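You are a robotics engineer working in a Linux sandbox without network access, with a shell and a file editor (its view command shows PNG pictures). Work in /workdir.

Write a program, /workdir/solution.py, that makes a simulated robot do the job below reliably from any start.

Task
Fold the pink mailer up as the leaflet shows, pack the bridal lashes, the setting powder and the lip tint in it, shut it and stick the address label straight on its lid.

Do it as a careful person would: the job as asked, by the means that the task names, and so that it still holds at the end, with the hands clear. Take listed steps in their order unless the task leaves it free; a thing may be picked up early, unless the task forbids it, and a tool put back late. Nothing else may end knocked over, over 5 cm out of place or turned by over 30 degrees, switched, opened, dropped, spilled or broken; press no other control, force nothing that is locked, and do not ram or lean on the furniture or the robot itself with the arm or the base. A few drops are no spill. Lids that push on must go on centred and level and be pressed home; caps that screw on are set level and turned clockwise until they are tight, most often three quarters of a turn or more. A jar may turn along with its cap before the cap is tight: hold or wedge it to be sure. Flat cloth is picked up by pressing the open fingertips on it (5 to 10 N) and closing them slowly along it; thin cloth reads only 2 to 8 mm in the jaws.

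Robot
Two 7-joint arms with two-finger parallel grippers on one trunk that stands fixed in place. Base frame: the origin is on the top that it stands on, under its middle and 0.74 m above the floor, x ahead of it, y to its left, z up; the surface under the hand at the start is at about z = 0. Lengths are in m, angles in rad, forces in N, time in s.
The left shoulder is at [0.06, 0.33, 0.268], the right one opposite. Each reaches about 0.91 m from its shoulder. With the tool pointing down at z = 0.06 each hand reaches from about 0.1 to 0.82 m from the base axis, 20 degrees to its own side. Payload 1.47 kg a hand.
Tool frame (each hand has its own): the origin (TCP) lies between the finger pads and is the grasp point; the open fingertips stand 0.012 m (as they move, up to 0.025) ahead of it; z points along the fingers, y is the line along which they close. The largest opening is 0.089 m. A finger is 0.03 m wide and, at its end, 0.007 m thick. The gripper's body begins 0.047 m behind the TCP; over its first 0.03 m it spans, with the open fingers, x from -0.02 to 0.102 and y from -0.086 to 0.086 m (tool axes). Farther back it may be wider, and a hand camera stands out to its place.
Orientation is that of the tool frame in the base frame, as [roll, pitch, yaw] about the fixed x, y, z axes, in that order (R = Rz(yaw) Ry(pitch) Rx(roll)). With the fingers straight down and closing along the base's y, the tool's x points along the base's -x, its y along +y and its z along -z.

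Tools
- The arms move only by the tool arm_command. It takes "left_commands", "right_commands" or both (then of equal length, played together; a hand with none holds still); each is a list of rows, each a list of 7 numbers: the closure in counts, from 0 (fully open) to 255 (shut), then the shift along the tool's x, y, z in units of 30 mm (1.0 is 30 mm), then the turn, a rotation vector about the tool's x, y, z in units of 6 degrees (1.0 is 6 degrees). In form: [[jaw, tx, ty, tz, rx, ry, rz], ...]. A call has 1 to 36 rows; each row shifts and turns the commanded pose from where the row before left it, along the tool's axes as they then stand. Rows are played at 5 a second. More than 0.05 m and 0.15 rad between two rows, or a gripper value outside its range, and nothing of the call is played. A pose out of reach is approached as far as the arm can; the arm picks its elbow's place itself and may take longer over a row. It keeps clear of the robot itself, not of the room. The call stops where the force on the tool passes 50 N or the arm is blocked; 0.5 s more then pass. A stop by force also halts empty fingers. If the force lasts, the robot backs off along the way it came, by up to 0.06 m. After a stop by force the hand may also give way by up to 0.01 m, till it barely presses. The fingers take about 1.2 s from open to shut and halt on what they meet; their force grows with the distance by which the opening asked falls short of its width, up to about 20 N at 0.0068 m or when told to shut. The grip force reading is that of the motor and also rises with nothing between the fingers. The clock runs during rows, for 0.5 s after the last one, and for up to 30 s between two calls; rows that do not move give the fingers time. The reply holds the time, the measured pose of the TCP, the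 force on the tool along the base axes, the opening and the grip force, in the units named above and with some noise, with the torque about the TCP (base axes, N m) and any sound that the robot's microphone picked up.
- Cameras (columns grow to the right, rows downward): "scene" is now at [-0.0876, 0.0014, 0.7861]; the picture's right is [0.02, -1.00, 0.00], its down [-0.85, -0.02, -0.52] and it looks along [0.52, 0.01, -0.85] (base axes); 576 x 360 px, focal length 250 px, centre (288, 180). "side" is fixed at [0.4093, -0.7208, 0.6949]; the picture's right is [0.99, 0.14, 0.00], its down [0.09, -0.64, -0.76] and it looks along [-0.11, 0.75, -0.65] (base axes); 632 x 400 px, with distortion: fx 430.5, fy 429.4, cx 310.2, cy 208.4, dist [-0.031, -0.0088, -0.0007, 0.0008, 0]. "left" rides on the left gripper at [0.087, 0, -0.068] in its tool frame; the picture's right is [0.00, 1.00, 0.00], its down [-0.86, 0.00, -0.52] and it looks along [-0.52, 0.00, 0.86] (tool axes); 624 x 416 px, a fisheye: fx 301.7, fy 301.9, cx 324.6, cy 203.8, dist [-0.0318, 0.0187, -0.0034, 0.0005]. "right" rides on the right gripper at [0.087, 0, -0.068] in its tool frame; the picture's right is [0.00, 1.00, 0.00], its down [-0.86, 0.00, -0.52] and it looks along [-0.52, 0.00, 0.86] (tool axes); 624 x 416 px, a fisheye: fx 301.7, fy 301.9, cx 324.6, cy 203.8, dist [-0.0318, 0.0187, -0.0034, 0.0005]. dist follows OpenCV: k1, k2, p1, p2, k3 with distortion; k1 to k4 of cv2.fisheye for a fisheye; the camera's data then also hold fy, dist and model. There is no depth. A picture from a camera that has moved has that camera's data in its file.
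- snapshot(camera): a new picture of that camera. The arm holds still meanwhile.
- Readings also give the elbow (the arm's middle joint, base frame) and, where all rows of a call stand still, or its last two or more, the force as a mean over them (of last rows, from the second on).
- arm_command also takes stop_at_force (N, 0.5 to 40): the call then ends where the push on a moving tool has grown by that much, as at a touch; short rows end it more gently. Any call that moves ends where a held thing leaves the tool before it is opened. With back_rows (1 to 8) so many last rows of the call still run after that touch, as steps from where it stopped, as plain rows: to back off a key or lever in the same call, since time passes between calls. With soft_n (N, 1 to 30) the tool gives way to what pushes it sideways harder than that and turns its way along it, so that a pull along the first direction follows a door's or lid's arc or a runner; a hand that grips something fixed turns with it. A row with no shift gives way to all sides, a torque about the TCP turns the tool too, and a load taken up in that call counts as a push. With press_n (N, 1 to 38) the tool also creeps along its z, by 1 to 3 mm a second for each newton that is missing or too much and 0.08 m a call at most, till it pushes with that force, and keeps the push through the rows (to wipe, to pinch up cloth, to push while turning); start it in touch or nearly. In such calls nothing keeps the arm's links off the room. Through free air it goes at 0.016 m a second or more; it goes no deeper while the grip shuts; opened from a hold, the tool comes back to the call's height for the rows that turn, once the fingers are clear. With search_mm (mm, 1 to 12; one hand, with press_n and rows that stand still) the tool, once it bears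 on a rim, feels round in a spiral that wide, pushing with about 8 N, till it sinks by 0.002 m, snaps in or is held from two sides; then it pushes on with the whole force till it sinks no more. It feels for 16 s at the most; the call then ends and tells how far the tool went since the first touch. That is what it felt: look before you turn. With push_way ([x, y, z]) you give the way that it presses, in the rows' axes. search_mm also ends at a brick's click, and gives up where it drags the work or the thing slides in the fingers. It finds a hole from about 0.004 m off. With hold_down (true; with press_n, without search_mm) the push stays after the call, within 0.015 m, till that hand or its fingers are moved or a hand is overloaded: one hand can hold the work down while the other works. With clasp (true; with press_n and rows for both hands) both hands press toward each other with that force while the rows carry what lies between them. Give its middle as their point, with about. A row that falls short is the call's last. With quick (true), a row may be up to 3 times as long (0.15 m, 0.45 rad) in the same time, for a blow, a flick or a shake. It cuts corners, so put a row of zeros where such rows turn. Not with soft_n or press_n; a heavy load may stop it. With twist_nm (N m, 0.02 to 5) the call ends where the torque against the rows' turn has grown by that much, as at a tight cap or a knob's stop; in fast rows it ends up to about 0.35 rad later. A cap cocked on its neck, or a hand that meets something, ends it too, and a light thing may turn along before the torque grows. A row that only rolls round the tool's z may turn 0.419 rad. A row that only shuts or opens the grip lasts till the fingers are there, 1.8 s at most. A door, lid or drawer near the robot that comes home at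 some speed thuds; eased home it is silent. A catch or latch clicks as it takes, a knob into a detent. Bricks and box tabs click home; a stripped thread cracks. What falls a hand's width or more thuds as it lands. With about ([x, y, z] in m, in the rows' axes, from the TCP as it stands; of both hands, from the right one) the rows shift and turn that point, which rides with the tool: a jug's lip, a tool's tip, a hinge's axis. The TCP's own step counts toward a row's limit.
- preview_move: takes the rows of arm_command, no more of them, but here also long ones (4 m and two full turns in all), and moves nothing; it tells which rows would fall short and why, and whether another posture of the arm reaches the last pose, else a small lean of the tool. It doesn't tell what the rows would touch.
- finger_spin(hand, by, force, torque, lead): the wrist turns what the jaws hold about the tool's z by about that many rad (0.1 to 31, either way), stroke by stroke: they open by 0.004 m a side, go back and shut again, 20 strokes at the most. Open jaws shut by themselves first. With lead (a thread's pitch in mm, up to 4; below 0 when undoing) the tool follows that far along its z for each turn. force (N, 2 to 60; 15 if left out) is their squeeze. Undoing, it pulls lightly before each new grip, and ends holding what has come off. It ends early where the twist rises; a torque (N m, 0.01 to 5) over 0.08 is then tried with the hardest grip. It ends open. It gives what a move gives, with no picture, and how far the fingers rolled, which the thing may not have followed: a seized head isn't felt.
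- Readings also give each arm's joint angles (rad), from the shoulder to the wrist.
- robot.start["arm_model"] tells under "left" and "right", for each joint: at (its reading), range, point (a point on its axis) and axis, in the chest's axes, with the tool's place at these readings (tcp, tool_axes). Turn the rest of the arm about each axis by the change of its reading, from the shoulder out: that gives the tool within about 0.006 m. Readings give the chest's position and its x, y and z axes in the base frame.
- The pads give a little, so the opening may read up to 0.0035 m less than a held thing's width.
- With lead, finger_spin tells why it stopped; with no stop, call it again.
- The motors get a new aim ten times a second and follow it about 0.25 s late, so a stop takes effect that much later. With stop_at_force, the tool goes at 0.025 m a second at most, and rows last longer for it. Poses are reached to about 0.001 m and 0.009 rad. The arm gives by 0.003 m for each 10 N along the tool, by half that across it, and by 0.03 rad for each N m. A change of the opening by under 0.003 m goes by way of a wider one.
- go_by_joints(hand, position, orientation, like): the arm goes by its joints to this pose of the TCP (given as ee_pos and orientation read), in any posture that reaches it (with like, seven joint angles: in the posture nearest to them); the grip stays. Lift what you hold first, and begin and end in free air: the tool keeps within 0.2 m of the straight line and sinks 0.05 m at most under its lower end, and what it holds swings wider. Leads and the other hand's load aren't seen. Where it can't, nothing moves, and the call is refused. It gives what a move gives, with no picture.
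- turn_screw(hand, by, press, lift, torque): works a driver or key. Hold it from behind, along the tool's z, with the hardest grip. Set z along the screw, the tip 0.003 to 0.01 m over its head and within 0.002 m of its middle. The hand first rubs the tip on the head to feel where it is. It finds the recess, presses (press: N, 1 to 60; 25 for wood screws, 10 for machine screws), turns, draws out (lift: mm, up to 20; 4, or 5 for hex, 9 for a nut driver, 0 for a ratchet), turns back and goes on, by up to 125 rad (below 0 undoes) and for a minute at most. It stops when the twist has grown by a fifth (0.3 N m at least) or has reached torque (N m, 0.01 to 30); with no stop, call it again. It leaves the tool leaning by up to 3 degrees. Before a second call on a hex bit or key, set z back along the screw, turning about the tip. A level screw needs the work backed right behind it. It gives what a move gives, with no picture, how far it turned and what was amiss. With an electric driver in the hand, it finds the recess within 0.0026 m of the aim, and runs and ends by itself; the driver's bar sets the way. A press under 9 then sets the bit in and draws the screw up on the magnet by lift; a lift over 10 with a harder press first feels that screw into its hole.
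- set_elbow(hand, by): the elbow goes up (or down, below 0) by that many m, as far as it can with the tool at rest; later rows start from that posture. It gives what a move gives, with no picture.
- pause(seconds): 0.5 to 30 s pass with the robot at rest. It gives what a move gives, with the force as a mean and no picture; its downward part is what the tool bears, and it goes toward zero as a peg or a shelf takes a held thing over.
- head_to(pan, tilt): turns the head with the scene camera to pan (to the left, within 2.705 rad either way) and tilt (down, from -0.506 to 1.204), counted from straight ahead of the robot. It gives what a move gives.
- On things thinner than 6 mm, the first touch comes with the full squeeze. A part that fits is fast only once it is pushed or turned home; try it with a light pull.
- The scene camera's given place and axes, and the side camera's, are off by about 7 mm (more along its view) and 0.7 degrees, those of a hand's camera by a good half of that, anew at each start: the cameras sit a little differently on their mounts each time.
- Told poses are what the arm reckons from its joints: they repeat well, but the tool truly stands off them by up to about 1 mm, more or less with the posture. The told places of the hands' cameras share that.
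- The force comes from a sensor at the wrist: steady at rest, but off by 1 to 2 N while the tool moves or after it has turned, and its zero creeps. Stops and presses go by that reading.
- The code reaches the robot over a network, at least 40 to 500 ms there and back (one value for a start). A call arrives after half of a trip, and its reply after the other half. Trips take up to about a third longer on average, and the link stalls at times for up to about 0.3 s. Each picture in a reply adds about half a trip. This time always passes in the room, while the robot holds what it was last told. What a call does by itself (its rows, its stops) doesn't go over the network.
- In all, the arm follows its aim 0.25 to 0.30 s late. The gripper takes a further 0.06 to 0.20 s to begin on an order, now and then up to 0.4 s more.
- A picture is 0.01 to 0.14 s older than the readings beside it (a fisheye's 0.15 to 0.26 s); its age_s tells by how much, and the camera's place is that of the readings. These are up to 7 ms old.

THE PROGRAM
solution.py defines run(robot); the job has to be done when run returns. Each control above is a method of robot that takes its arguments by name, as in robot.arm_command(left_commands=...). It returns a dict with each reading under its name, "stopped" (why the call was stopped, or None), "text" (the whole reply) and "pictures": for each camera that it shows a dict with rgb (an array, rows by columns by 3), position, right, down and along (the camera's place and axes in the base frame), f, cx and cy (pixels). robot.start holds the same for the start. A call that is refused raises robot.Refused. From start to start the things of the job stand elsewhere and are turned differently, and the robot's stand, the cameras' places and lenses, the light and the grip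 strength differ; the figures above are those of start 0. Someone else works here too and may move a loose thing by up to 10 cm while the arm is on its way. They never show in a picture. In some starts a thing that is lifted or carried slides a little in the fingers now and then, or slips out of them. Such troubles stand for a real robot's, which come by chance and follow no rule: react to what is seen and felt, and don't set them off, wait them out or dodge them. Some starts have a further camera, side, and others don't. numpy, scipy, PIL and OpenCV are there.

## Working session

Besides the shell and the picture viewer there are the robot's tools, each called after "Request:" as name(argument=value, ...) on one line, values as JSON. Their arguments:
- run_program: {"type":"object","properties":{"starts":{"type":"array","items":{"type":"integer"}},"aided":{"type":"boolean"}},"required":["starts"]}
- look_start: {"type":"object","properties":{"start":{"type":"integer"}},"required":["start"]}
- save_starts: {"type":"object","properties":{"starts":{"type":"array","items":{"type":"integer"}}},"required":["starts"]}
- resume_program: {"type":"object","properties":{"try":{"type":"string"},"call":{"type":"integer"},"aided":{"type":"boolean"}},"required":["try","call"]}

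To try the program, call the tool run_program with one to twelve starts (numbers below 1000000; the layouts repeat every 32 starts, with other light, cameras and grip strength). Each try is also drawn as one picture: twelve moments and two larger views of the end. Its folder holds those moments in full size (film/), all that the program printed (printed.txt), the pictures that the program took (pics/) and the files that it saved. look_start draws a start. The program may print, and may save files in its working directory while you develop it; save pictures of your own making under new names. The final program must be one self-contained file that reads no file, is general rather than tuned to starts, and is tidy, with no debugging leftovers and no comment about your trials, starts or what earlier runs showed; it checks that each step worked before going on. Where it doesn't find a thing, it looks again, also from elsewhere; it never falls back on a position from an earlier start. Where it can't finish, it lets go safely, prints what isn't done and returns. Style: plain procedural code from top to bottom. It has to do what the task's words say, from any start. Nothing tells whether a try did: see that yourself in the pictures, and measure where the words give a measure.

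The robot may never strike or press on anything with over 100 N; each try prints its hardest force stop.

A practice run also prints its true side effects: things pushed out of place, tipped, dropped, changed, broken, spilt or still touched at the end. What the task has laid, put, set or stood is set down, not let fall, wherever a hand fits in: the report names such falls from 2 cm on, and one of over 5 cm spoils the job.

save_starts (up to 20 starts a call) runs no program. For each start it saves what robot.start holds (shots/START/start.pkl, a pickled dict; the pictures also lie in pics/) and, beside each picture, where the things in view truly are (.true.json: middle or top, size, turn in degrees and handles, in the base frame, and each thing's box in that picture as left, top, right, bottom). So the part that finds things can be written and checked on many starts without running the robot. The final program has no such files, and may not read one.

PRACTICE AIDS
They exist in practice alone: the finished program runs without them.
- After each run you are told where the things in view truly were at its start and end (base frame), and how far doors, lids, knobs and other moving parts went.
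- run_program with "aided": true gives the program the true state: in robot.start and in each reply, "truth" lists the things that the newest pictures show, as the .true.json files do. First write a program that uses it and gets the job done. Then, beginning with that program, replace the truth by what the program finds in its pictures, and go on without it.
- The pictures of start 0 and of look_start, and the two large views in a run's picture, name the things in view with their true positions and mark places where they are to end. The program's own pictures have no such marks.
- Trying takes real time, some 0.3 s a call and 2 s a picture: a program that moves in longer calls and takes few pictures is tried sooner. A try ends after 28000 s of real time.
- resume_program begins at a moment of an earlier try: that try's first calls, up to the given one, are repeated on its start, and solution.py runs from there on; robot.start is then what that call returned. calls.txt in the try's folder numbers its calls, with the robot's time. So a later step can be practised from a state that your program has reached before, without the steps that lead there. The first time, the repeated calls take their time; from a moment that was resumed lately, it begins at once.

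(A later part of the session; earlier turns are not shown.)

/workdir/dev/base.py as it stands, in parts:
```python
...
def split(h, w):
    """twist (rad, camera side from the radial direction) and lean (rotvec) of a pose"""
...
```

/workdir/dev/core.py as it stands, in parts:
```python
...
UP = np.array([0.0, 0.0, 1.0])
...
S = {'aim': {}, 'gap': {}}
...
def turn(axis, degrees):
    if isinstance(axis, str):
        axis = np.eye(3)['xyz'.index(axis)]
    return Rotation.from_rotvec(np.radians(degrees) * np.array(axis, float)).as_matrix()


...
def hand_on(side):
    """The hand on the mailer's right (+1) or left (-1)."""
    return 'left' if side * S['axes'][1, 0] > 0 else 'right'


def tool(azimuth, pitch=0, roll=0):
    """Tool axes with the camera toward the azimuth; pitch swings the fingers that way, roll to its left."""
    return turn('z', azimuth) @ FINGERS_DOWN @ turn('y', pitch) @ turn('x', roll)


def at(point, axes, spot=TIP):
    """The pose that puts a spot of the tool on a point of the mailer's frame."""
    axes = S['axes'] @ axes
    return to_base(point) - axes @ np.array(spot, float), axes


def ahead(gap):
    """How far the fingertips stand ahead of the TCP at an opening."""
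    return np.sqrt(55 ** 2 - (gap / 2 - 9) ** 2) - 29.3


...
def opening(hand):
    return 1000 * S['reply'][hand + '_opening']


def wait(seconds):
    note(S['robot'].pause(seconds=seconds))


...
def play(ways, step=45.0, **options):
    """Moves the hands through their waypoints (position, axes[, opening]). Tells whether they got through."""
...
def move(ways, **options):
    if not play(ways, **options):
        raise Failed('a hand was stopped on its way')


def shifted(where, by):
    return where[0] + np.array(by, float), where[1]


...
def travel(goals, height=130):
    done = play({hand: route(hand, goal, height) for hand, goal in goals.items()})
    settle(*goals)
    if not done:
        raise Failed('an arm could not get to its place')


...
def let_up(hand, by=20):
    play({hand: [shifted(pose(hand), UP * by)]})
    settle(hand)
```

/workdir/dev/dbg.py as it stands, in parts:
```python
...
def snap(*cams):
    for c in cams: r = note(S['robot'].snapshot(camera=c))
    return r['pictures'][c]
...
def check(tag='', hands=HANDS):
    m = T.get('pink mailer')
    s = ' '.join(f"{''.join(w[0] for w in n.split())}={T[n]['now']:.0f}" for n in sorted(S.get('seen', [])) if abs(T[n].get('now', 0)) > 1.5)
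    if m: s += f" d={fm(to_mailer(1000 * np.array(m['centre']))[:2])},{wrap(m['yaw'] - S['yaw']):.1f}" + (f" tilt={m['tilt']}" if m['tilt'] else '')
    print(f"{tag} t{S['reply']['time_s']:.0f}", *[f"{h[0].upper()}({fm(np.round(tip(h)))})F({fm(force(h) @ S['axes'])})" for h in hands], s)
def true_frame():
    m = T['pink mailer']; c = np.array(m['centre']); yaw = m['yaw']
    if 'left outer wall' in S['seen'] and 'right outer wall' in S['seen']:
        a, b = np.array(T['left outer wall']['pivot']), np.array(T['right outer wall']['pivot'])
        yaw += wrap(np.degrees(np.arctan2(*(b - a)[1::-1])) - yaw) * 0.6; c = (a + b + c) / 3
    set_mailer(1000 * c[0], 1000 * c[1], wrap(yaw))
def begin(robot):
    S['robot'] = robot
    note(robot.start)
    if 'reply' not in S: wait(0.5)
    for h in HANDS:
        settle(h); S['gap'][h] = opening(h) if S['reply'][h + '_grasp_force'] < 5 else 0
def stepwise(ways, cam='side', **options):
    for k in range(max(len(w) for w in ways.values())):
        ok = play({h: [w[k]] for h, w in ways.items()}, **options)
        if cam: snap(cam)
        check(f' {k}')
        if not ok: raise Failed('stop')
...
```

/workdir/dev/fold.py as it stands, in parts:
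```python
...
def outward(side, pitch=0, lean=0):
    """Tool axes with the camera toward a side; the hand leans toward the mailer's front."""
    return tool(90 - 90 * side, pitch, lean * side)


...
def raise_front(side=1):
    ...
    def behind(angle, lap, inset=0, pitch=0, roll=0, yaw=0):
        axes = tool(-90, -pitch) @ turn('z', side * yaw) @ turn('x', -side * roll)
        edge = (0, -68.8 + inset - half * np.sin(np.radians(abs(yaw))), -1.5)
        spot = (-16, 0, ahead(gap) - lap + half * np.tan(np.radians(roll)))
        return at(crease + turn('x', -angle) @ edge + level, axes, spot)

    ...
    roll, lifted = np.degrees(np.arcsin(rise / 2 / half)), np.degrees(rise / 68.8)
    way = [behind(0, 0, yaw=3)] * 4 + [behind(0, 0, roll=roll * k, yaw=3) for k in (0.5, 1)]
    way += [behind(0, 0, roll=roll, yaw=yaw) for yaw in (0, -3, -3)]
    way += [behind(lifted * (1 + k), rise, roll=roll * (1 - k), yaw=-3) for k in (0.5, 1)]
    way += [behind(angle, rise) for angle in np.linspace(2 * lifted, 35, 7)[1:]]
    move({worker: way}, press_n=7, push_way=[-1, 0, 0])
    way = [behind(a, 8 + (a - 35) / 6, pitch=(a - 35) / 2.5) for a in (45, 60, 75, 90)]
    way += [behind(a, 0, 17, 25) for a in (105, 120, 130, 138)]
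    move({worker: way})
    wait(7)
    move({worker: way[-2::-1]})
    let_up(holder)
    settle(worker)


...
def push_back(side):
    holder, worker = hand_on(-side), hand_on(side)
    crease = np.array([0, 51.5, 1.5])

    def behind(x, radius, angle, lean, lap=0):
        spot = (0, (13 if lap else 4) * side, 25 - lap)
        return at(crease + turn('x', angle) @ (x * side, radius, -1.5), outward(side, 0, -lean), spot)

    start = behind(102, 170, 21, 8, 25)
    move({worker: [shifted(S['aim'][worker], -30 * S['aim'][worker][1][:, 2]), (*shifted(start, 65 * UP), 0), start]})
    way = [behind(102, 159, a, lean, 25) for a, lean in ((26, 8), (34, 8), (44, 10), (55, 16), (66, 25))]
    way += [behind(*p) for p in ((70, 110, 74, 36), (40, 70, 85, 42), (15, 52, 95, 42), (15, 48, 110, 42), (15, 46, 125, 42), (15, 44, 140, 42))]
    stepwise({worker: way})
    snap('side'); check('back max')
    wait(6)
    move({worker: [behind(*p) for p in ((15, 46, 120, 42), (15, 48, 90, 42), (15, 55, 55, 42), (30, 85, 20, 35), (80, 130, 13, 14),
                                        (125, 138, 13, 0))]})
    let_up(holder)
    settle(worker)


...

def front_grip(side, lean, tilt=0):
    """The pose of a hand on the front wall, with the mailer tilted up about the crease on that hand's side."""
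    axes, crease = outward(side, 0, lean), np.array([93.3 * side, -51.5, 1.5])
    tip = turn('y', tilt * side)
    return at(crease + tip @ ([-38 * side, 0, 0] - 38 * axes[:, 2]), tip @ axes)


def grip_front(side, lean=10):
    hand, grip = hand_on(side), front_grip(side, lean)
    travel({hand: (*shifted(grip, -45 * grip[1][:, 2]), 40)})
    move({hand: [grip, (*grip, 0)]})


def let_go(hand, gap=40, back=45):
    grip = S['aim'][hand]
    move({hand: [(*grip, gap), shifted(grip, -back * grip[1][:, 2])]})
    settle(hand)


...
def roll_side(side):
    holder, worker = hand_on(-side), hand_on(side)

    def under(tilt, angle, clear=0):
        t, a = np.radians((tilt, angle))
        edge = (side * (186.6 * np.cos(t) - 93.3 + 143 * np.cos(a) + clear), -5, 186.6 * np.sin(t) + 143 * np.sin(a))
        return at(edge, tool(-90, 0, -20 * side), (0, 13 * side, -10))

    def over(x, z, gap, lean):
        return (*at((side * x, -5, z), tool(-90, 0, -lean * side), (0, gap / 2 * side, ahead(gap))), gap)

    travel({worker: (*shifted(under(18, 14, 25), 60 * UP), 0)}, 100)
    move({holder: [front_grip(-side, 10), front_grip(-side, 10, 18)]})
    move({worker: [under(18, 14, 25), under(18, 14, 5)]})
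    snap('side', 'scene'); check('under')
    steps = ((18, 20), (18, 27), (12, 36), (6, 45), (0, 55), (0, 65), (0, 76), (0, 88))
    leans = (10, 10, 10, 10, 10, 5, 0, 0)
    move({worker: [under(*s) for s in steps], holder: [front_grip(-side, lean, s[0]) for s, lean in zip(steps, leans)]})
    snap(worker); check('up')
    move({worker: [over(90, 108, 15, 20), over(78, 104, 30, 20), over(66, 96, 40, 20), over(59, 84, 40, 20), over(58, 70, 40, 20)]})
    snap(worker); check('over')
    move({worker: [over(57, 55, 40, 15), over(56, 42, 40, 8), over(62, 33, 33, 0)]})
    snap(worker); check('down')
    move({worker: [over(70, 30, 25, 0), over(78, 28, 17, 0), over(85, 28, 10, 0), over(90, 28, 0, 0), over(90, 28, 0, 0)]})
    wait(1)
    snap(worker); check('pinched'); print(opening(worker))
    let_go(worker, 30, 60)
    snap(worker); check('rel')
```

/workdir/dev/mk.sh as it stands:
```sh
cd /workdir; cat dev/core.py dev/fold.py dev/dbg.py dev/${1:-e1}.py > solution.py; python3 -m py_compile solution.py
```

Request:
resume_program(try="runs/029_start0", call=26, aided=true)

```text
start 0: the program ran to its end; ended at 83 s after 15 calls; force stops 1, the hardest at 50 N; side effects: gift is still touched; gift left dust is still touched; picture: runs/031_start0/film.png
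truly, at the start (base frame, m): pink mailer middle [0.304, 0.05, 0.002], turned 94.0 degrees; bridal lashes middle [0.377, -0.289, 0.013], turned 89.0 degrees; pink mailer inside top [0.3, 0.05, 0.003], turned 94.0 degrees; setting powder middle [0.221, -0.285, 0.013], turned 89.0 degrees; lip tint middle [0.299, -0.287, 0.014], turned 89.0 degrees; address label middle [0.313, 0.386, 0.076], turned 79.0 degrees; pink mailer right front ear middle [0.381, 0.168, 0.002], turned to -0.0 degrees (shut 90.0, open 0.0); pink mailer front wall middle [0.39, 0.056, 0.002], turned to 0.0 degrees (shut 90.0, open 0.0); pink mailer right outer wall middle [0.296, 0.178, 0.002], turned to -0.0 degrees (shut 90.0, open 0.0); order tray middle [0.297, -0.287, 0.006], turned 89.0 degrees; pink mailer right wall top middle [0.294, 0.215, 0.002], turned to -0.0 degrees (shut 90.0, open 0.0); pink mailer left inner wall middle [0.317, -0.152, 0.002], turned to -0.0 degrees (shut 90.0, open 0.0); pink mailer right inner wall middle [0.291, 0.252, 0.002], turned to -0.0 degrees (shut 90.0, open 0.0); pink mailer left front ear middle [0.396, -0.057, 0.002], turned to -0.0 degrees (shut 90.0, open 0.0); pink mailer left wall top middle [0.315, -0.116, 0.002], turned to -0.0 degrees (shut 90.0, open 0.0); pink mailer right back ear middle [0.213, 0.157, 0.002], turned to 0.0 degrees (shut 90.0, open 0.0)
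truly, at the end (base frame, m): pink mailer middle [0.361, 0.067, 0.003], turned 83.0 degrees; bridal lashes middle [0.377, -0.289, 0.013], turned 89.0 degrees; pink mailer inside top [0.358, 0.068, 0.004], turned 83.0 degrees; setting powder middle [0.221, -0.285, 0.013], turned 89.0 degrees; lip tint middle [0.299, -0.287, 0.014], turned 89.0 degrees; address label middle [0.313, 0.386, 0.076], turned 79.0 degrees; pink mailer left lid wing middle [0.267, -0.029, 0.119], turned to 4.0 degrees (shut 90.0, open 0.0); pink mailer front wall middle [0.42, 0.06, 0.035], turned to 78.6 degrees (shut 90.0, open 0.0); pink mailer back wall middle [0.3, 0.075, 0.037], turned to 71.5 degrees (shut 90.0, open 0.0); pink mailer lid middle [0.279, 0.078, 0.119], turned to 4.2 degrees (shut 90.0, open 0.0); pink mailer left back ear middle [0.286, -0.036, 0.036], turned to 0.1 degrees (shut 90.0, open 0.0); pink mailer right front ear middle [0.435, 0.171, 0.034], turned to -1.2 degrees (shut 90.0, open 0.0); pink mailer tuck flap middle [0.261, 0.08, 0.197], turned to -0.7 degrees (shut 90.0, open 0.0); pink mailer left front ear middle [0.406, -0.052, 0.034], turned to -1.2 degrees (shut 90.0, open 0.0); pink mailer right outer wall middle [0.378, 0.194, 0.003], turned to 0.2 degrees (shut 90.0, open 0.0); pink mailer right back ear middle [0.315, 0.187, 0.036], turned to 0.1 degrees (shut 90.0, open 0.0)
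truly, parts that move: pink mailer right front ear turns from 90 (shut) to 0 (open) degrees: -0 at the start, -1.3 to -0 on the way, -1.2 at the end; pink mailer front wall turns from 90 (shut) to 0 (open) degrees: 0 at the start, 0 to 79.5 on the way, 78.6 at the end; pink mailer right outer wall turns from 90 (shut) to 0 (open) degrees: -0 at the start, -0 to 0.2 on the way, 0.2 at the end; pink mailer right wall top turns from 90 (shut) to 0 (open) degrees: -0 at the start, -0 to -0 on the way, -0 at the end; pink mailer left inner wall turns from 90 (shut) to 0 (open) degrees: -0 at the start, -0 to -0 on the way, -0 at the end; pink mailer right inner wall turns from 90 (shut) to 0 (open) degrees: -0 at the start, -0 to -0 on the way, -0 at the end; pink mailer left front ear turns from 90 (shut) to 0 (open) degrees: -0 at the start, -1.3 to -0 on the way, -1.2 at the end; pink mailer left wall top turns from 90 (shut) to 0 (open) degrees: -0 at the start, -0 to -0 on the way, -0 at the end
 0 t76 L(9,-3,7)F(5.8,8.1,32.2) R(-102,205,43)F(-0.8,1,0.3) bw=25 fw=80 d=-0.3,-0,-0.2
 1 t77 L(9,-3,7)F(5.8,8,32.3) R(-102,194,62)F(-0.3,2.4,0.9) bw=32 fw=80 d=-0.3,-0,-0.2
 2 t78 L(9,-3,7)F(5.8,8,32.4) R(-102,175,84)F(-0.6,1.1,0.1) bw=42 fw=80 l=3 d=-0.3,-0,-0.2
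 3 t79 L(9,-3,7)F(6.2,7.3,31.9) R(-102,149,103)F(-0.3,1.7,-0.6) bw=51 fw=80 l=5 d=-0.3,-0,-0.2
 4 t81 L(9,-3,7)F(5.9,7.1,31.9) R(-101,119,117)F(-0.6,1.8,-1.5) bw=62 fw=80 llw=2 l=7 d=-0.3,-1,-0.2
   ! stopped in row 2 (left hand): the force on the tool passed its limit at 50 N (the readings are from after the stop); the commanded pose is now the measured one
 5 t82 L(11,-6,8)F(2.5,-0.4,0.6) R(-79,95,111)F(-0.5,2.2,-0.2) bw=72 fw=79 llw=4 l=4 d=7.7,-5.9,-6.2 tilt=1
FAILED stop ['trial:419', 'push_back:273', 'stepwise:411']
at fail t82 L(11,-6,8)F(2.5,-0.4,0.6) R(-79,95,111)F(-0.5,2.2,-0.2) bw=72 fw=79 llw=4 l=4 d=7.7,-5.9,-6.2 tilt=1
```

```bash
cd /workdir && python3 - <<'EOF'
s=open('dev/fold.py').read()
s=s.replace("stepwise({worker: way})\n    snap('side'); check('back max')","move({worker: way})\n    snap('side'); check('back max')")
s=s.replace("[behind(102, 159, a, lean, 25) for a, lean in ((26, 8), (34, 8), (44, 10), (55, 16), (66, 25))]","[behind(106, 158, a, lean, 25) for a, lean in ((26, 8), (34, 8), (44, 10), (55, 16), (66, 24), (78, 32), (90, 40))]")
s=s.replace("start = behind(102,","start = behind(106,")
s=s.replace("((70, 110, 74, 36), (40, 70, 85, 42), (15, 52, 95, 42),","((70, 105, 91, 42), (40, 75, 93, 42), (15, 52, 97, 42),")
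open('dev/fold.py','w').write(s)
EOF
sh dev/mk.sh e2
```

```text
(no output)
```

Request:
resume_program(try="runs/029_start0", call=26, aided=true)

```text
start 0: the program ran to its end; ended at 147 s after 43 calls; force stops 0; side effects: none; picture: runs/032_start0/film.png
truly, at the start (base frame, m): pink mailer middle [0.304, 0.05, 0.002], turned 94.0 degrees; bridal lashes middle [0.377, -0.289, 0.013], turned 89.0 degrees; pink mailer inside top [0.3, 0.05, 0.003], turned 94.0 degrees; setting powder middle [0.221, -0.285, 0.013], turned 89.0 degrees; lip tint middle [0.299, -0.287, 0.014], turned 89.0 degrees; address label middle [0.313, 0.386, 0.076], turned 79.0 degrees; pink mailer right front ear middle [0.381, 0.168, 0.002], turned to -0.0 degrees (shut 90.0, open 0.0); pink mailer front wall middle [0.39, 0.056, 0.002], turned to 0.0 degrees (shut 90.0, open 0.0); pink mailer right outer wall middle [0.296, 0.178, 0.002], turned to -0.0 degrees (shut 90.0, open 0.0); order tray middle [0.297, -0.287, 0.006], turned 89.0 degrees; pink mailer right wall top middle [0.294, 0.215, 0.002], turned to -0.0 degrees (shut 90.0, open 0.0); pink mailer left inner wall middle [0.317, -0.152, 0.002], turned to -0.0 degrees (shut 90.0, open 0.0); pink mailer right inner wall middle [0.291, 0.252, 0.002], turned to -0.0 degrees (shut 90.0, open 0.0); pink mailer left front ear middle [0.396, -0.057, 0.002], turned to -0.0 degrees (shut 90.0, open 0.0); pink mailer left wall top middle [0.315, -0.116, 0.002], turned to -0.0 degrees (shut 90.0, open 0.0); pink mailer right back ear middle [0.213, 0.157, 0.002], turned to 0.0 degrees (shut 90.0, open 0.0)
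truly, at the end (base frame, m): pink mailer middle [0.357, 0.053, 0.002], turned 89.0 degrees; bridal lashes middle [0.377, -0.289, 0.013], turned 89.0 degrees; pink mailer inside top [0.353, 0.054, 0.003], turned 89.0 degrees; setting powder middle [0.221, -0.285, 0.013], turned 89.0 degrees; lip tint middle [0.299, -0.287, 0.014], turned 89.0 degrees; address label middle [0.313, 0.386, 0.076], turned 79.0 degrees; pink mailer left front ear middle [0.391, -0.036, 0.038], turned to 92.3 degrees (shut 90.0, open 0.0); pink mailer left back ear middle [0.308, -0.035, 0.041], turned to 92.0 degrees (shut 90.0, open 0.0); pink mailer right front ear middle [0.416, 0.165, 0.034], turned to -1.2 degrees (shut 90.0, open 0.0); pink mailer front wall middle [0.414, 0.053, 0.035], turned to 79.8 degrees (shut 90.0, open 0.0); pink mailer left outer wall middle [0.355, -0.075, 0.002], turned to 0.3 degrees (shut 90.0, open 0.0); pink mailer left lid wing middle [0.23, -0.052, 0.091], turned to 1.1 degrees (shut 90.0, open 0.0); pink mailer back wall middle [0.288, 0.054, 0.032], turned to 60.7 degrees (shut 90.0, open 0.0); pink mailer left wall top middle [0.355, -0.112, 0.002], turned to -0.0 degrees (shut 90.0, open 0.0); pink mailer right outer wall middle [0.358, 0.181, 0.002], turned to 0.3 degrees (shut 90.0, open 0.0); pink mailer right back ear middle [0.29, 0.167, 0.03], turned to -0.0 degrees (shut 90.0, open 0.0)
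truly, parts that move: pink mailer right front ear turns from 90 (shut) to 0 (open) degrees: -0 at the start, -1.3 to -0 on the way, -1.2 at the end; pink mailer front wall turns from 90 (shut) to 0 (open) degrees: 0 at the start, 0 to 90.4 on the way, 79.8 at the end; pink mailer right outer wall turns from 90 (shut) to 0 (open) degrees: -0 at the start, -0 to 2.6 on the way, 0.3 at the end; pink mailer right wall top turns from 90 (shut) to 0 (open) degrees: -0 at the start, -0 to 0.2 on the way, 0.2 at the end; pink mailer left inner wall turns from 90 (shut) to 0 (open) degrees: -0 at the start, -0.1 to -0 on the way, -0 at the end; pink mailer right inner wall turns from 90 (shut) to 0 (open) degrees: -0 at the start, -0 to -0 on the way, -0 at the end; pink mailer left front ear turns from 90 (shut) to 0 (open) degrees: -0 at the start, -1.3 to 162.4 on the way, 92.3 at the end; pink mailer left wall top turns from 90 (shut) to 0 (open) degrees: -0 at the start, -0.1 to -0 on the way, -0 at the end
back max t78 L(9,-3,7)F(5.6,6,31.9) R(-13,24,31)F(-1.6,7,12.7) bw=134 fw=80 l=-51 d=-0.3,-1,-0.2
back t89 L(11,-0,12)F(2.6,0.8,-2.3) R(-125,191,31)F(-0.4,0.3,0.3) bw=72 fw=80 l=-24 d=-0.3,-1,-0.2
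ear t105 L(55,-51,40)F(2.7,2.6,-1.9) R(-73,46,18)F(-0.2,-0.8,1.2) bw=57 fw=90 lbe=160 l=-24 d=-0.3,0.7,-0.0
rel t112 L(55,-51,40)F(1.4,1.3,-1.8) R(-167,22,15)F(0.1,0.8,0.2) fw=90 lbe=92 d=-0.3,-0.3,-0.0
ear t116 L(55,-52,40)F(3.4,-0.1,-1.6) R(-72,-35,18)F(-1.4,2.1,0.1) bw=58 fw=90 lbe=92 lfe=162 d=-0.3,-1.3,-0.0
rel t121 L(55,-51,40)F(1.8,1.6,-1.8) R(-168,-24,16)F(0.5,1,0.6) bw=58 fw=90 lbe=92 lfe=94 d=-0.3,-0.3,-0.0
under t130 L(69,-59,49)F(1.5,0.4,-1.5) R(-228,-5,55)F(-0.7,0.3,0) bw=60 fw=78 row=3 d=9.6,2.8,-3.0 tilt=4
up t132 L(54,-53,42)F(1.2,1.5,2.3) R(-98,-4,105)F(-0.6,0.2,0.4) bw=60 fw=90 lbe=92 lfe=93 d=-6.3,-1.4,-0.0
over t134 L(54,-53,42)F(1.6,1.2,2.1) R(-77,-5,63)F(-1,-0.2,0.5) bw=60 fw=90 lbe=92 lfe=93 d=-6.3,-1.4,-0.0
down t137 L(54,-53,42)F(1.4,1.3,2.3) R(-78,-5,33)F(-1.3,-0.9,0.8) bw=60 fw=90 lbe=92 lfe=94 d=-6.3,-1.4,-0.0
pinched t141 L(56,-52,42)F(3.6,1.6,2.7) R(-92,-5,28)F(-5.2,-0.5,3.3) bw=61 fw=90 lbe=92 lfe=93 d=-5.3,-2.4,1.0
3.6
rel t144 L(55,-52,42)F(3,0.9,1.7) R(-90,-4,88)F(-1.3,-0.6,0.8) bw=61 fw=90 lbe=92 lfe=92 d=-6.3,-1.4,-0.0
end t146 L(55,-52,85)F(1.7,1.1,-2.1) R(-90,-4,88)F(-1,-0.5,0.8) bw=61 fw=80 lbe=92 lfe=92 d=-6.3,-1.4,-0.0
```

```bash
cd /workdir && python3 - <<'EOF'
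s=open('dev/fold.py').read()
a=s.index("def front_grip"); b=s.index("def grip_front")
s=s[:a]+'''def front_grip(side, lean, tilt=0):
    """The pose of a hand on the front wall, with the mailer tilted up about the end on that hand's side."""
    axes, end = turn('x', lean) @ outward(side, -20), S.get('reach', 236.4) * side
    tip = turn('y', tilt * side)
    return at((end, -51.5, 1.5) + tip @ (turn('x', lean) @ (-end, 0, 38)), tip @ axes)


'''+s[b:]
s=s.replace("edge = (side * (186.6 * np.cos(t) - 93.3 + 143 * np.cos(a) + clear), -5, 186.6 * np.sin(t) + 143 * np.sin(a))",
"far = S.get('reach', 236.4)\n        edge = (side * ((far + 93.3) * np.cos(t) - far + 143 * np.cos(a) + clear), -5, (far + 93.3) * np.sin(t) + 143 * np.sin(a))")
s=s.replace("under(18, 14, 25)","under(12, 8, 25)").replace("under(18, 14, 5)","under(12, 8, 5)").replace("10, 18)]","10, 12)]")
s=s.replace("((18, 20), (18, 27), (12, 36), (6, 45),","((12, 18), (12, 27), (8, 36), (4, 45),")
open('dev/fold.py','w').write(s)
EOF
cat > dev/e2.py <<'EOF'

def trial(robot):
    begin(robot); let_go(hand_on(1) if 'axes' in S else 'left'); snap('scene'); true_frame()
    grip_front(1); print(opening('left'))
    roll_side(-1)
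    let_go(hand_on(1)); snap('side', 'scene'); check('end')
EOF
sh dev/mk.sh e2; awk '$2>119 && $2<126' runs/032_start0/calls.txt
```

```text
48 119.5 s pause
49 121.4 s arm_command
50 121.6 s snapshot
```

Request:
resume_program(try="runs/032_start0", call=49, aided=true)

```text
start 0: the program ran to its end; ended at 151 s after 23 calls; force stops 0; side effects: none; picture: runs/033_start0/film.png
truly, at the start (base frame, m): pink mailer middle [0.304, 0.05, 0.002], turned 94.0 degrees; bridal lashes middle [0.377, -0.289, 0.013], turned 89.0 degrees; pink mailer inside top [0.3, 0.05, 0.003], turned 94.0 degrees; setting powder middle [0.221, -0.285, 0.013], turned 89.0 degrees; lip tint middle [0.299, -0.287, 0.014], turned 89.0 degrees; address label middle [0.313, 0.386, 0.076], turned 79.0 degrees; pink mailer right front ear middle [0.381, 0.168, 0.002], turned to -0.0 degrees (shut 90.0, open 0.0); pink mailer front wall middle [0.39, 0.056, 0.002], turned to 0.0 degrees (shut 90.0, open 0.0); pink mailer right outer wall middle [0.296, 0.178, 0.002], turned to -0.0 degrees (shut 90.0, open 0.0); order tray middle [0.297, -0.287, 0.006], turned 89.0 degrees; pink mailer right wall top middle [0.294, 0.215, 0.002], turned to -0.0 degrees (shut 90.0, open 0.0); pink mailer left inner wall middle [0.317, -0.152, 0.002], turned to -0.0 degrees (shut 90.0, open 0.0); pink mailer right inner wall middle [0.291, 0.252, 0.002], turned to -0.0 degrees (shut 90.0, open 0.0); pink mailer left front ear middle [0.396, -0.057, 0.002], turned to -0.0 degrees (shut 90.0, open 0.0); pink mailer left wall top middle [0.315, -0.116, 0.002], turned to -0.0 degrees (shut 90.0, open 0.0); pink mailer right back ear middle [0.213, 0.157, 0.002], turned to 0.0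 degrees (shut 90.0, open 0.0)
truly, at the end (base frame, m): pink mailer middle [0.356, 0.059, 0.002], turned 89.0 degrees; bridal lashes middle [0.377, -0.289, 0.013], turned 89.0 degrees; pink mailer inside top [0.352, 0.059, 0.003], turned 89.0 degrees; setting powder middle [0.221, -0.285, 0.013], turned 89.0 degrees; lip tint middle [0.299, -0.287, 0.014], turned 89.0 degrees; address label middle [0.313, 0.386, 0.076], turned 79.0 degrees; pink mailer left wall top middle [0.355, -0.031, 0.072], turned to 70.5 degrees (shut 90.0, open 0.0); pink mailer left inner wall middle [0.355, -0.027, 0.039], turned to 108.5 degrees (shut 90.0, open 0.0); pink mailer front wall middle [0.408, 0.059, 0.036], turned to 89.9 degrees (shut 90.0, open 0.0); pink mailer left outer wall middle [0.355, -0.034, 0.036], turned to 89.9 degrees (shut 90.0, open 0.0); pink mailer left front ear middle [0.384, -0.031, 0.035], turned to 89.5 degrees (shut 90.0, open 0.0); pink mailer left back ear middle [0.307, -0.03, 0.042], turned to 89.5 degrees (shut 90.0, open 0.0); pink mailer right front ear middle [0.409, 0.171, 0.035], turned to -1.0 degrees (shut 90.0, open 0.0); pink mailer left lid wing middle [0.229, -0.047, 0.09], turned to 1.1 degrees (shut 90.0, open 0.0); pink mailer back wall middle [0.287, 0.06, 0.032], turned to 60.1 degrees (shut 90.0, open 0.0); pink mailer right outer wall middle [0.358, 0.187, 0.002], turned to 0.4 degrees (shut 90.0, open 0.0)
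truly, parts that move: pink mailer right front ear turns from 90 (shut) to 0 (open) degrees: -0 at the start, -1.3 to -0 on the way, -1 at the end; pink mailer front wall turns from 90 (shut) to 0 (open) degrees: 0 at the start, 0 to 90 on the way, 89.9 at the end; pink mailer right outer wall turns from 90 (shut) to 0 (open) degrees: -0 at the start, -0 to 2.6 on the way, 0.4 at the end; pink mailer right wall top turns from 90 (shut) to 0 (open) degrees: -0 at the start, -0 to -0 on the way, -0 at the end; pink mailer left inner wall turns from 90 (shut) to 0 (open) degrees: -0 at the start, -0 to 110.1 on the way, 108.5 at the end; pink mailer right inner wall turns from 90 (shut) to 0 (open) degrees: -0 at the start, -0 to -0 on the way, -0 at the end; pink mailer left front ear turns from 90 (shut) to 0 (open) degrees: -0 at the start, -1.3 to 162.4 on the way, 89.5 at the end; pink mailer left wall top turns from 90 (shut) to 0 (open) degrees: -0 at the start, -0 to 85.9 on the way, 70.5 at the end
2.6
under t135 L(14,-59,88)F(1.4,-0.5,-1.4) R(-234,-4,51)F(-0.9,0.3,0.7) bw=59 fw=70 lbe=92 lfe=93 row=3 d=4,-0.9,-0.2 tilt=15
up t138 L(1,-52,40)F(2.7,0.2,0.5) R(-99,-4,106)F(-1.3,0.3,-0.1) bw=60 fw=90 lbe=92 lfe=93 liw=5 low=88 lwt=6 d=-0,0,-0.2
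over t140 L(1,-52,40)F(2.4,0.3,0.9) R(-77,-5,64)F(-0.9,-0.7,2.6) bw=60 fw=90 lbe=92 lfe=93 liw=11 low=90 lwt=82 d=1,0,-0.2
down t142 L(0,-52,40)F(0.2,0,0.9) R(-79,-5,34)F(-0.4,-0.1,1.8) bw=60 fw=90 lbe=89 lfe=91 liw=63 low=88 lwt=86 d=-0,0,-0.2
pinched t146 L(0,-52,40)F(-0.9,-0.3,0.6) R(-90,-5,31)F(-1.4,-1,5.5) bw=60 fw=90 lbe=90 lfe=90 liw=110 low=90 lwt=70 d=-1,-0,-0.2
9.6
rel t148 L(1,-52,40)F(1,-0.1,0.9) R(-91,-4,88)F(-1.3,-0.6,0.5) bw=60 fw=90 lbe=90 lfe=90 liw=109 low=90 lwt=70 d=-0,0,-0.2
end t150 L(16,-51,82)F(1.8,0.6,-1.9) R(-90,-4,88)F(-1,-1,0.6) bw=60 fw=90 lbe=90 lfe=90 liw=108 low=90 lwt=70 d=-0,0,-0.2
```

```bash
cd /workdir && ls runs/033_start0/pics | grep png | tail -12; python3 - <<'EOF'
from PIL import Image
import glob
W=Image.new('RGB',(1248,832))
r=sorted(glob.glob('runs/033_start0/pics/*right.png'))
W.paste(Image.open(r[-4]),(0,0)); W.paste(Image.open(r[-1]).crop((170,100,480,307)).resize((624,416),Image.LANCZOS),(624,0))
W.paste(Image.open(sorted(glob.glob('runs/033_start0/pics/*side.png'))[-2]).crop((160,80,500,307)).resize((624,416),Image.LANCZOS),(0,416))
W.paste(Image.open(sorted(glob.glob('runs/033_start0/pics/*side.png'))[-1]).crop((160,80,500,307)).resize((624,416),Image.LANCZOS),(624,416))
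W.save('tmp/a.png')
EOF
tail -12 runs/033_start0/calls.txt
```

```text
070_scene.png
077_side.png
078_scene.png
080_right.png
082_right.png
084_right.png
088_right.png
090_right.png
092_side.png
093_scene.png
61 139.5 s arm_command
62 139.7 s snapshot
63 141.7 s arm_command
64 141.9 s snapshot
65 144.2 s arm_command
66 145.8 s pause
67 146.0 s snapshot
68 148.3 s arm_command
69 148.5 s snapshot
70 150.3 s arm_command
71 150.5 s snapshot
72 150.8 s snapshot
```

View /workdir/tmp/a.png

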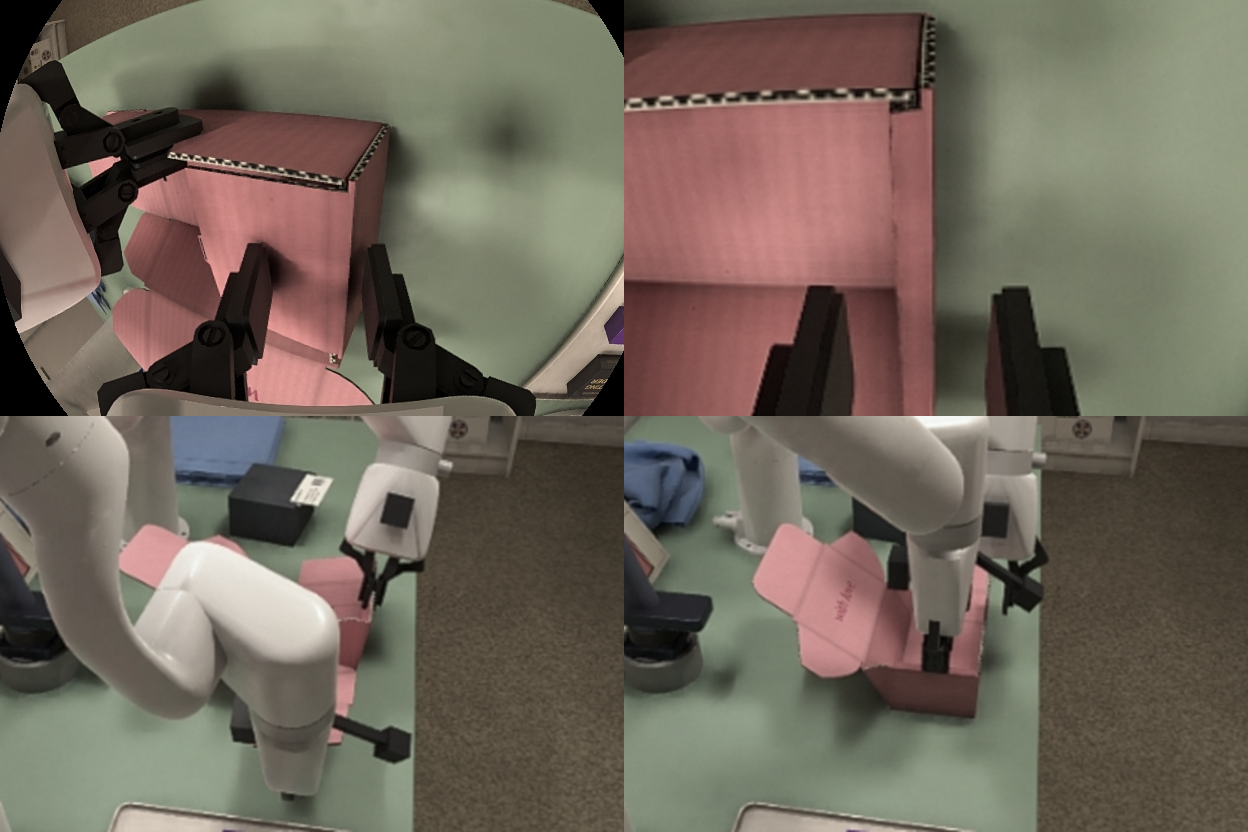

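```bash
cd /workdir && cat > dev/e2.py <<'EOF'

def trial(robot):
    begin(robot); snap('scene'); true_frame()
    side = -1; worker = hand_on(side); S['gap']['left'] = 0
    def over(x, z, gap, lean):
        return (*at((side * x, -5, z), tool(-90, 0, -lean * side), (0, gap / 2 * side, ahead(gap))), gap)
    def txt(): print([l for l in S['reply']['text'].split('\n') if not l.startswith(('left_', 'right_', 'chest', 'head', 'time'))])
    move({worker: [over(70, 30, 25, 0), over(78, 28, 17, 0), over(85, 28, 10, 0), over(90, 28, 0, 0), over(90, 28, 0, 0)]}); txt()
    wait(1); txt()
    let_go(worker, 30, 60); snap(worker); check('rel')
    move({worker: [over(88, 85, 0, 0), over(88, 77, 0, 0)]})
    for n in (5, 15):
        play({worker: [S['aim'][worker]] * 5}, press_n=n); txt(); snap(worker); check(f'press {n}')
    let_up(worker); snap(worker); check('rel')
    def behind(x, radius, angle, lean):
        return at(np.array([0, 51.5, 1.5]) + turn('x', angle) @ (x * side, radius, -1.5), outward(side, 0, -lean), (0, 4 * side, 25))
    way = [behind(*p) for p in ((125, 138, 13, 0), (80, 130, 13, 14), (30, 85, 20, 35), (15, 55, 50, 42), (15, 55, 75, 42), (15, 55, 92, 42))]
    travel({worker: way[0]}, 200)
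    stepwise({worker: way[1:]}); txt()
    move({worker: way[::-1]}); snap('side', 'scene'); check('rel')
    let_go('left'); wait(5); snap('side', 'scene'); check('end')
EOF
sh dev/mk.sh e2
```

```text
(no output)
```

Request:
resume_program(try="runs/033_start0", call=63, aided=true)

```text
start 0: the program ran to its end; ended at 164 s after 20 calls; force stops 1, the hardest at 50 N; side effects: gift front is still touched; gift flap is still touched; picture: runs/034_start0/film.png
truly, at the start (base frame, m): pink mailer middle [0.304, 0.05, 0.002], turned 94.0 degrees; bridal lashes middle [0.377, -0.289, 0.013], turned 89.0 degrees; pink mailer inside top [0.3, 0.05, 0.003], turned 94.0 degrees; setting powder middle [0.221, -0.285, 0.013], turned 89.0 degrees; lip tint middle [0.299, -0.287, 0.014], turned 89.0 degrees; address label middle [0.313, 0.386, 0.076], turned 79.0 degrees; pink mailer right front ear middle [0.381, 0.168, 0.002], turned to -0.0 degrees (shut 90.0, open 0.0); pink mailer front wall middle [0.39, 0.056, 0.002], turned to 0.0 degrees (shut 90.0, open 0.0); pink mailer right outer wall middle [0.296, 0.178, 0.002], turned to -0.0 degrees (shut 90.0, open 0.0); order tray middle [0.297, -0.287, 0.006], turned 89.0 degrees; pink mailer right wall top middle [0.294, 0.215, 0.002], turned to -0.0 degrees (shut 90.0, open 0.0); pink mailer left inner wall middle [0.317, -0.152, 0.002], turned to -0.0 degrees (shut 90.0, open 0.0); pink mailer right inner wall middle [0.291, 0.252, 0.002], turned to -0.0 degrees (shut 90.0, open 0.0); pink mailer left front ear middle [0.396, -0.057, 0.002], turned to -0.0 degrees (shut 90.0, open 0.0); pink mailer left wall top middle [0.315, -0.116, 0.002], turned to -0.0 degrees (shut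 90.0, open 0.0); pink mailer right back ear middle [0.213, 0.157, 0.002], turned to 0.0 degrees (shut 90.0, open 0.0)
truly, at the end (base frame, m): pink mailer middle [0.397, 0.093, 0.009], turned 73.0 degrees; bridal lashes middle [0.377, -0.289, 0.013], turned 89.0 degrees; pink mailer inside top [0.393, 0.094, 0.01], turned 73.0 degrees; setting powder middle [0.221, -0.285, 0.013], turned 89.0 degrees; lip tint middle [0.299, -0.287, 0.014], turned 89.0 degrees; address label middle [0.313, 0.386, 0.076], turned 79.0 degrees; pink mailer front wall middle [0.44, 0.079, 0.05], turned to 91.1 degrees (shut 90.0, open 0.0); pink mailer left lid wing middle [0.241, 0.029, 0.083], turned to 1.0 degrees (shut 90.0, open 0.0); pink mailer left front ear middle [0.392, 0.0, 0.045], turned to 89.5 degrees (shut 90.0, open 0.0); pink mailer left wall top middle [0.361, 0.01, 0.078], turned to 77.8 degrees (shut 90.0, open 0.0); pink mailer left outer wall middle [0.364, 0.005, 0.043], turned to 89.7 degrees (shut 90.0, open 0.0); pink mailer lid middle [0.272, 0.132, 0.082], turned to -37.1 degrees (shut 90.0, open 0.0); pink mailer back wall middle [0.332, 0.113, 0.032], turned to 68.7 degrees (shut 90.0, open 0.0); pink mailer left back ear middle [0.325, 0.021, 0.042], turned to 89.9 degrees (shut 90.0, open 0.0); pink mailer tuck flap middle [0.201, 0.154, 0.113], turned to -2.9 degrees (shut 90.0, open 0.0); pink mailer right front ear middle [0.474, 0.187, 0.048], turned to -1.0 degrees (shut 90.0, open 0.0)
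truly, parts that move: pink mailer right front ear turns from 90 (shut) to 0 (open) degrees: -0 at the start, -1.2 to -0 on the way, -1 at the end; pink mailer front wall turns from 90 (shut) to 0 (open) degrees: 0 at the start, 0 to 91.1 on the way, 91.1 at the end; pink mailer right outer wall turns from 90 (shut) to 0 (open) degrees: -0 at the start, -0 to 2.6 on the way, 0.5 at the end; pink mailer right wall top turns from 90 (shut) to 0 (open) degrees: -0 at the start, -0 to -0 on the way, -0 at the end; pink mailer left inner wall turns from 90 (shut) to 0 (open) degrees: -0 at the start, -0 to 109.1 on the way, 101.4 at the end; pink mailer right inner wall turns from 90 (shut) to 0 (open) degrees: -0 at the start, -0 to -0 on the way, -0 at the end; pink mailer left front ear turns from 90 (shut) to 0 (open) degrees: -0 at the start, -0 to 93.5 on the way, 89.5 at the end; pink mailer left wall top turns from 90 (shut) to 0 (open) degrees: -0 at the start, -0 to 85.9 on the way, 77.8 at the end
["right joints allow a turn about the tool's z of: [2.269, -4.538]"]
[]
rel t148 L(1,-52,40)F(1.2,0.1,1.2) R(-90,-5,88)F(-1.3,-1,0.7) bw=60 fw=90 lbe=90 lfe=90 liw=108 low=90 lwt=71 d=-0,0,-0.2
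["right joints allow a turn about the tool's z of: [2.269, -3.84]"]
press 5 t151 L(1,-52,40)F(1.5,0.2,0.4) R(-88,-5,73)F(-1.1,-0.2,3) bw=60 fw=90 lbe=90 lfe=90 liw=100 low=90 lwt=80 d=-0,0,-0.2
   ! heard: click
["right joints allow a turn about the tool's z of: [2.269, -3.84]", 'heard: click']
press 15 t153 L(1,-52,40)F(1.9,0.2,-0.3) R(-86,-5,72)F(-3.4,4,13.9) bw=60 fw=90 lbe=91 lfe=90 liw=99 low=90 lwt=80 d=-0,0,-0.2
rel t154 L(1,-52,40)F(1.7,0,0) R(-89,-3,91)F(-1.2,-0.6,0.6) bw=60 fw=90 lbe=90 lfe=90 liw=99 low=90 lwt=81 d=-0,0,-0.2
 0 t160 L(3,-54,41)F(5.4,-4.3,0) R(-80,183,29)F(-5,4.4,2.9) bw=66 fw=91 lfe=90 liw=99 llw=-6 low=90 lwt=80 l=-48 d=7.1,-3.9,-6.2 tilt=1
 1 t162 L(6,-72,50)F(9.1,-29.1,3.9) R(-27,149,30)F(-11.7,32.7,8.9) bw=68 fw=91 lbe=90 lfe=90 liw=99 low=90 lwt=80 l=-44 d=20.4,-28.7,-18.2 tilt=6
   ! stopped in row 2 (right hand): the force on the tool passed its limit at 50 N (the readings are from after the stop); the commanded pose is now the measured one
 2 t164 L(6,-79,53)F(3.5,-1.8,-2.2) R(-13,131,40)F(-2.8,3.6,0.2) bw=69 fw=91 lbe=90 lfe=90 liw=101 low=90 lwt=78 l=-37 tf=-3 d=34.5,-40.5,-16.2 tilt=8
FAILED stop ['trial:435', 'stepwise:412']
at fail t164 L(6,-79,53)F(3.5,-1.8,-2.2) R(-13,131,40)F(-2.8,3.6,0.2) bw=69 fw=91 lbe=90 lfe=90 liw=101 low=90 lwt=78 l=-37 tf=-3 d=34.5,-40.5,-16.2 tilt=8
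```

```bash
cd /workdir
cat > dev/e2.py <<'EOF'

def trial(robot):
    begin(robot); snap('scene'); true_frame()
    side = -1; worker = hand_on(side); S['gap']['left'] = 0
    def edge(y, z, lean):
        return at((106 * side, y, z), outward(side, 0, -lean), (0, 13 * side, 0))
    way = [edge(180, 110, 8), edge(150, 122, 8), edge(120, 140, 12), edge(90, 152, 20), edge(70, 156, 25), edge(50, 158, 30)]
    travel({worker: way[0]}, 240)
    stepwise({worker: way[1:]})
    move({worker: way[::-1]}); snap('side', 'scene'); check('rel')
    wait(10); snap('side', 'scene'); check('later')
    stepwise({'left': [front_grip(1, 10), shifted(front_grip(1, 10), 20 * UP), front_grip(1, 0)]})
    let_go('left'); wait(5); snap('side', 'scene'); check('end')
EOF
sh dev/mk.sh e2; awk '$2>152 && $2<156' runs/034_start0/calls.txt
```

```text
72 153.2 s arm_command
73 153.4 s snapshot
74 154.4 s arm_command
75 154.6 s snapshot
```

Request:
resume_program(try="runs/034_start0", call=74, aided=true)

```text
start 0: the program ran to its end; ended at 192 s after 28 calls; force stops 0; side effects: none; picture: runs/035_start0/film.png
truly, at the start (base frame, m): pink mailer middle [0.304, 0.05, 0.002], turned 94.0 degrees; bridal lashes middle [0.377, -0.289, 0.013], turned 89.0 degrees; pink mailer inside top [0.3, 0.05, 0.003], turned 94.0 degrees; setting powder middle [0.221, -0.285, 0.013], turned 89.0 degrees; lip tint middle [0.299, -0.287, 0.014], turned 89.0 degrees; address label middle [0.313, 0.386, 0.076], turned 79.0 degrees; pink mailer right front ear middle [0.381, 0.168, 0.002], turned to -0.0 degrees (shut 90.0, open 0.0); pink mailer front wall middle [0.39, 0.056, 0.002], turned to 0.0 degrees (shut 90.0, open 0.0); pink mailer right outer wall middle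 [0.296, 0.178, 0.002], turned to -0.0 degrees (shut 90.0, open 0.0); order tray middle [0.297, -0.287, 0.006], turned 89.0 degrees; pink mailer right wall top middle [0.294, 0.215, 0.002], turned to -0.0 degrees (shut 90.0, open 0.0); pink mailer left inner wall middle [0.317, -0.152, 0.002], turned to -0.0 degrees (shut 90.0, open 0.0); pink mailer right inner wall middle [0.291, 0.252, 0.002], turned to -0.0 degrees (shut 90.0, open 0.0); pink mailer left front ear middle [0.396, -0.057, 0.002], turned to -0.0 degrees (shut 90.0, open 0.0); pink mailer left wall top middle [0.315, -0.116, 0.002], turned to -0.0 degrees (shut 90.0, open 0.0); pink mailer right back ear middle [0.213, 0.157, 0.002], turned to 0.0 degrees (shut 90.0, open 0.0)
truly, at the end (base frame, m): pink mailer middle [0.356, 0.058, 0.002], turned 89.0 degrees; bridal lashes middle [0.377, -0.289, 0.013], turned 89.0 degrees; pink mailer inside top [0.352, 0.058, 0.003], turned 89.0 degrees; setting powder middle [0.221, -0.285, 0.013], turned 89.0 degrees; lip tint middle [0.299, -0.287, 0.014], turned 89.0 degrees; address label middle [0.313, 0.386, 0.076], turned 79.0 degrees; pink mailer front wall middle [0.407, 0.058, 0.036], turned to 89.9 degrees (shut 90.0, open 0.0); pink mailer left lid wing middle [0.271, -0.048, 0.114], turned to 1.3 degrees (shut 90.0, open 0.0); pink mailer right front ear middle [0.409, 0.17, 0.035], turned to -1.0 degrees (shut 90.0, open 0.0); pink mailer left wall top middle [0.355, -0.032, 0.071], turned to 80.6 degrees (shut 90.0, open 0.0); pink mailer left front ear middle [0.383, -0.032, 0.035], turned to 89.5 degrees (shut 90.0, open 0.0); pink mailer lid middle [0.272, 0.06, 0.115], turned to 16.0 degrees (shut 90.0, open 0.0); pink mailer back wall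 middle [0.291, 0.059, 0.033], turned to 67.2 degrees (shut 90.0, open 0.0); pink mailer left inner wall middle [0.355, -0.028, 0.038], turned to 98.7 degrees (shut 90.0, open 0.0); pink mailer left outer wall middle [0.355, -0.035, 0.036], turned to 89.6 degrees (shut 90.0, open 0.0); pink mailer right outer wall middle [0.358, 0.186, 0.002], turned to 0.4 degrees (shut 90.0, open 0.0)
truly, parts that move: pink mailer right front ear turns from 90 (shut) to 0 (open) degrees: -0 at the start, -1 to -0 on the way, -1 at the end; pink mailer front wall turns from 90 (shut) to 0 (open) degrees: 0 at the start, 0 to 91.1 on the way, 89.9 at the end; pink mailer right outer wall turns from 90 (shut) to 0 (open) degrees: -0 at the start, -0 to 0.5 on the way, 0.4 at the end; pink mailer right wall top turns from 90 (shut) to 0 (open) degrees: -0 at the start, -0 to -0 on the way, -0 at the end; pink mailer left inner wall turns from 90 (shut) to 0 (open) degrees: -0 at the start, -0 to 109.1 on the way, 98.7 at the end; pink mailer right inner wall turns from 90 (shut) to 0 (open) degrees: -0 at the start, -0 to -0 on the way, -0 at the end; pink mailer left front ear turns from 90 (shut) to 0 (open) degrees: -0 at the start, -0 to 91.3 on the way, 89.5 at the end; pink mailer left wall top turns from 90 (shut) to 0 (open) degrees: -0 at the start, -0 to 85.9 on the way, 80.6 at the end
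 0 t160 L(1,-52,40)F(1.7,-0.1,-1.6) R(-105,158,96)F(-0.7,0.7,0.6) bw=64 fw=90 lfe=90 liw=99 low=90 lwt=81 l=-25 d=-0,0,-0.2
 1 t161 L(1,-52,40)F(2.6,-1.6,-1.5) R(-106,127,113)F(-1.4,2.1,0.4) bw=66 fw=90 lfe=90 liw=99 llw=3 low=90 lwt=81 l=-5 d=0,-1,-0.2
 2 t163 L(1,-52,40)F(1.5,-1.2,-1.6) R(-105,94,124)F(-0.5,2.2,-0.7) bw=66 fw=91 lfe=90 liw=99 llw=4 low=90 lwt=81 l=14 d=-0,0,0.8 tilt=2
 3 t164 L(1,-53,40)F(2.4,-2.8,-1.3) R(-105,71,127)F(-1.5,3.3,-1.3) fw=91 lbe=90 lfe=90 liw=99 llw=7 low=90 lwt=81 l=28 d=0,-1,0.8 tilt=2
 4 t165 L(1,-53,40)F(1.9,-2.9,-1.2) R(-105,49,130)F(-0.7,3.6,-0.8) fw=91 lbe=90 lfe=90 liw=99 llw=5 low=90 lwt=81 l=44 d=0,-1,0.8 tilt=2
rel t167 L(0,-52,40)F(1,0.4,-0.4) R(-106,189,83)F(-0.3,-0.1,0.3) bw=68 fw=91 lbe=90 lfe=90 liw=99 low=90 lwt=81 d=0,-1,-0.2 tilt=1
later t179 L(0,-52,40)F(1.5,0.3,-0.6) R(-106,189,83)F(-0.4,-0,0.3) bw=67 fw=90 lbe=90 lfe=90 liw=99 low=90 lwt=81 d=-0,0,-0.2
 0 t180 L(-0,-58,39)F(0.4,0.9,0.6) R(-106,189,83)F(-0.6,-0,0) bw=67 fw=90 lbe=90 lfe=90 liw=99 low=90 lwt=81 d=-1,-1,-0.2 tilt=10
 1 t182 L(-0,-58,58)F(1.6,0.1,-2.2) R(-106,189,83)F(-0.6,0.1,0.3) bw=67 fw=90 lbe=90 lfe=90 liw=99 low=90 lwt=81 d=-1,-1,-0.2 tilt=10
 2 t183 L(-0,-52,40)F(1.1,-0.2,-0.6) R(-106,189,83)F(-0.6,-0.1,0.1) bw=67 fw=90 lbe=90 lfe=90 liw=99 low=90 lwt=81 d=-1,-0,-0.2
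end t191 L(15,-51,81)F(1.6,0.4,-2) R(-106,189,83)F(-0.7,-0.1,0.3) bw=67 fw=90 lfe=90 liw=99 low=90 lwt=81 l=16 d=-1,-0,-0.2
```

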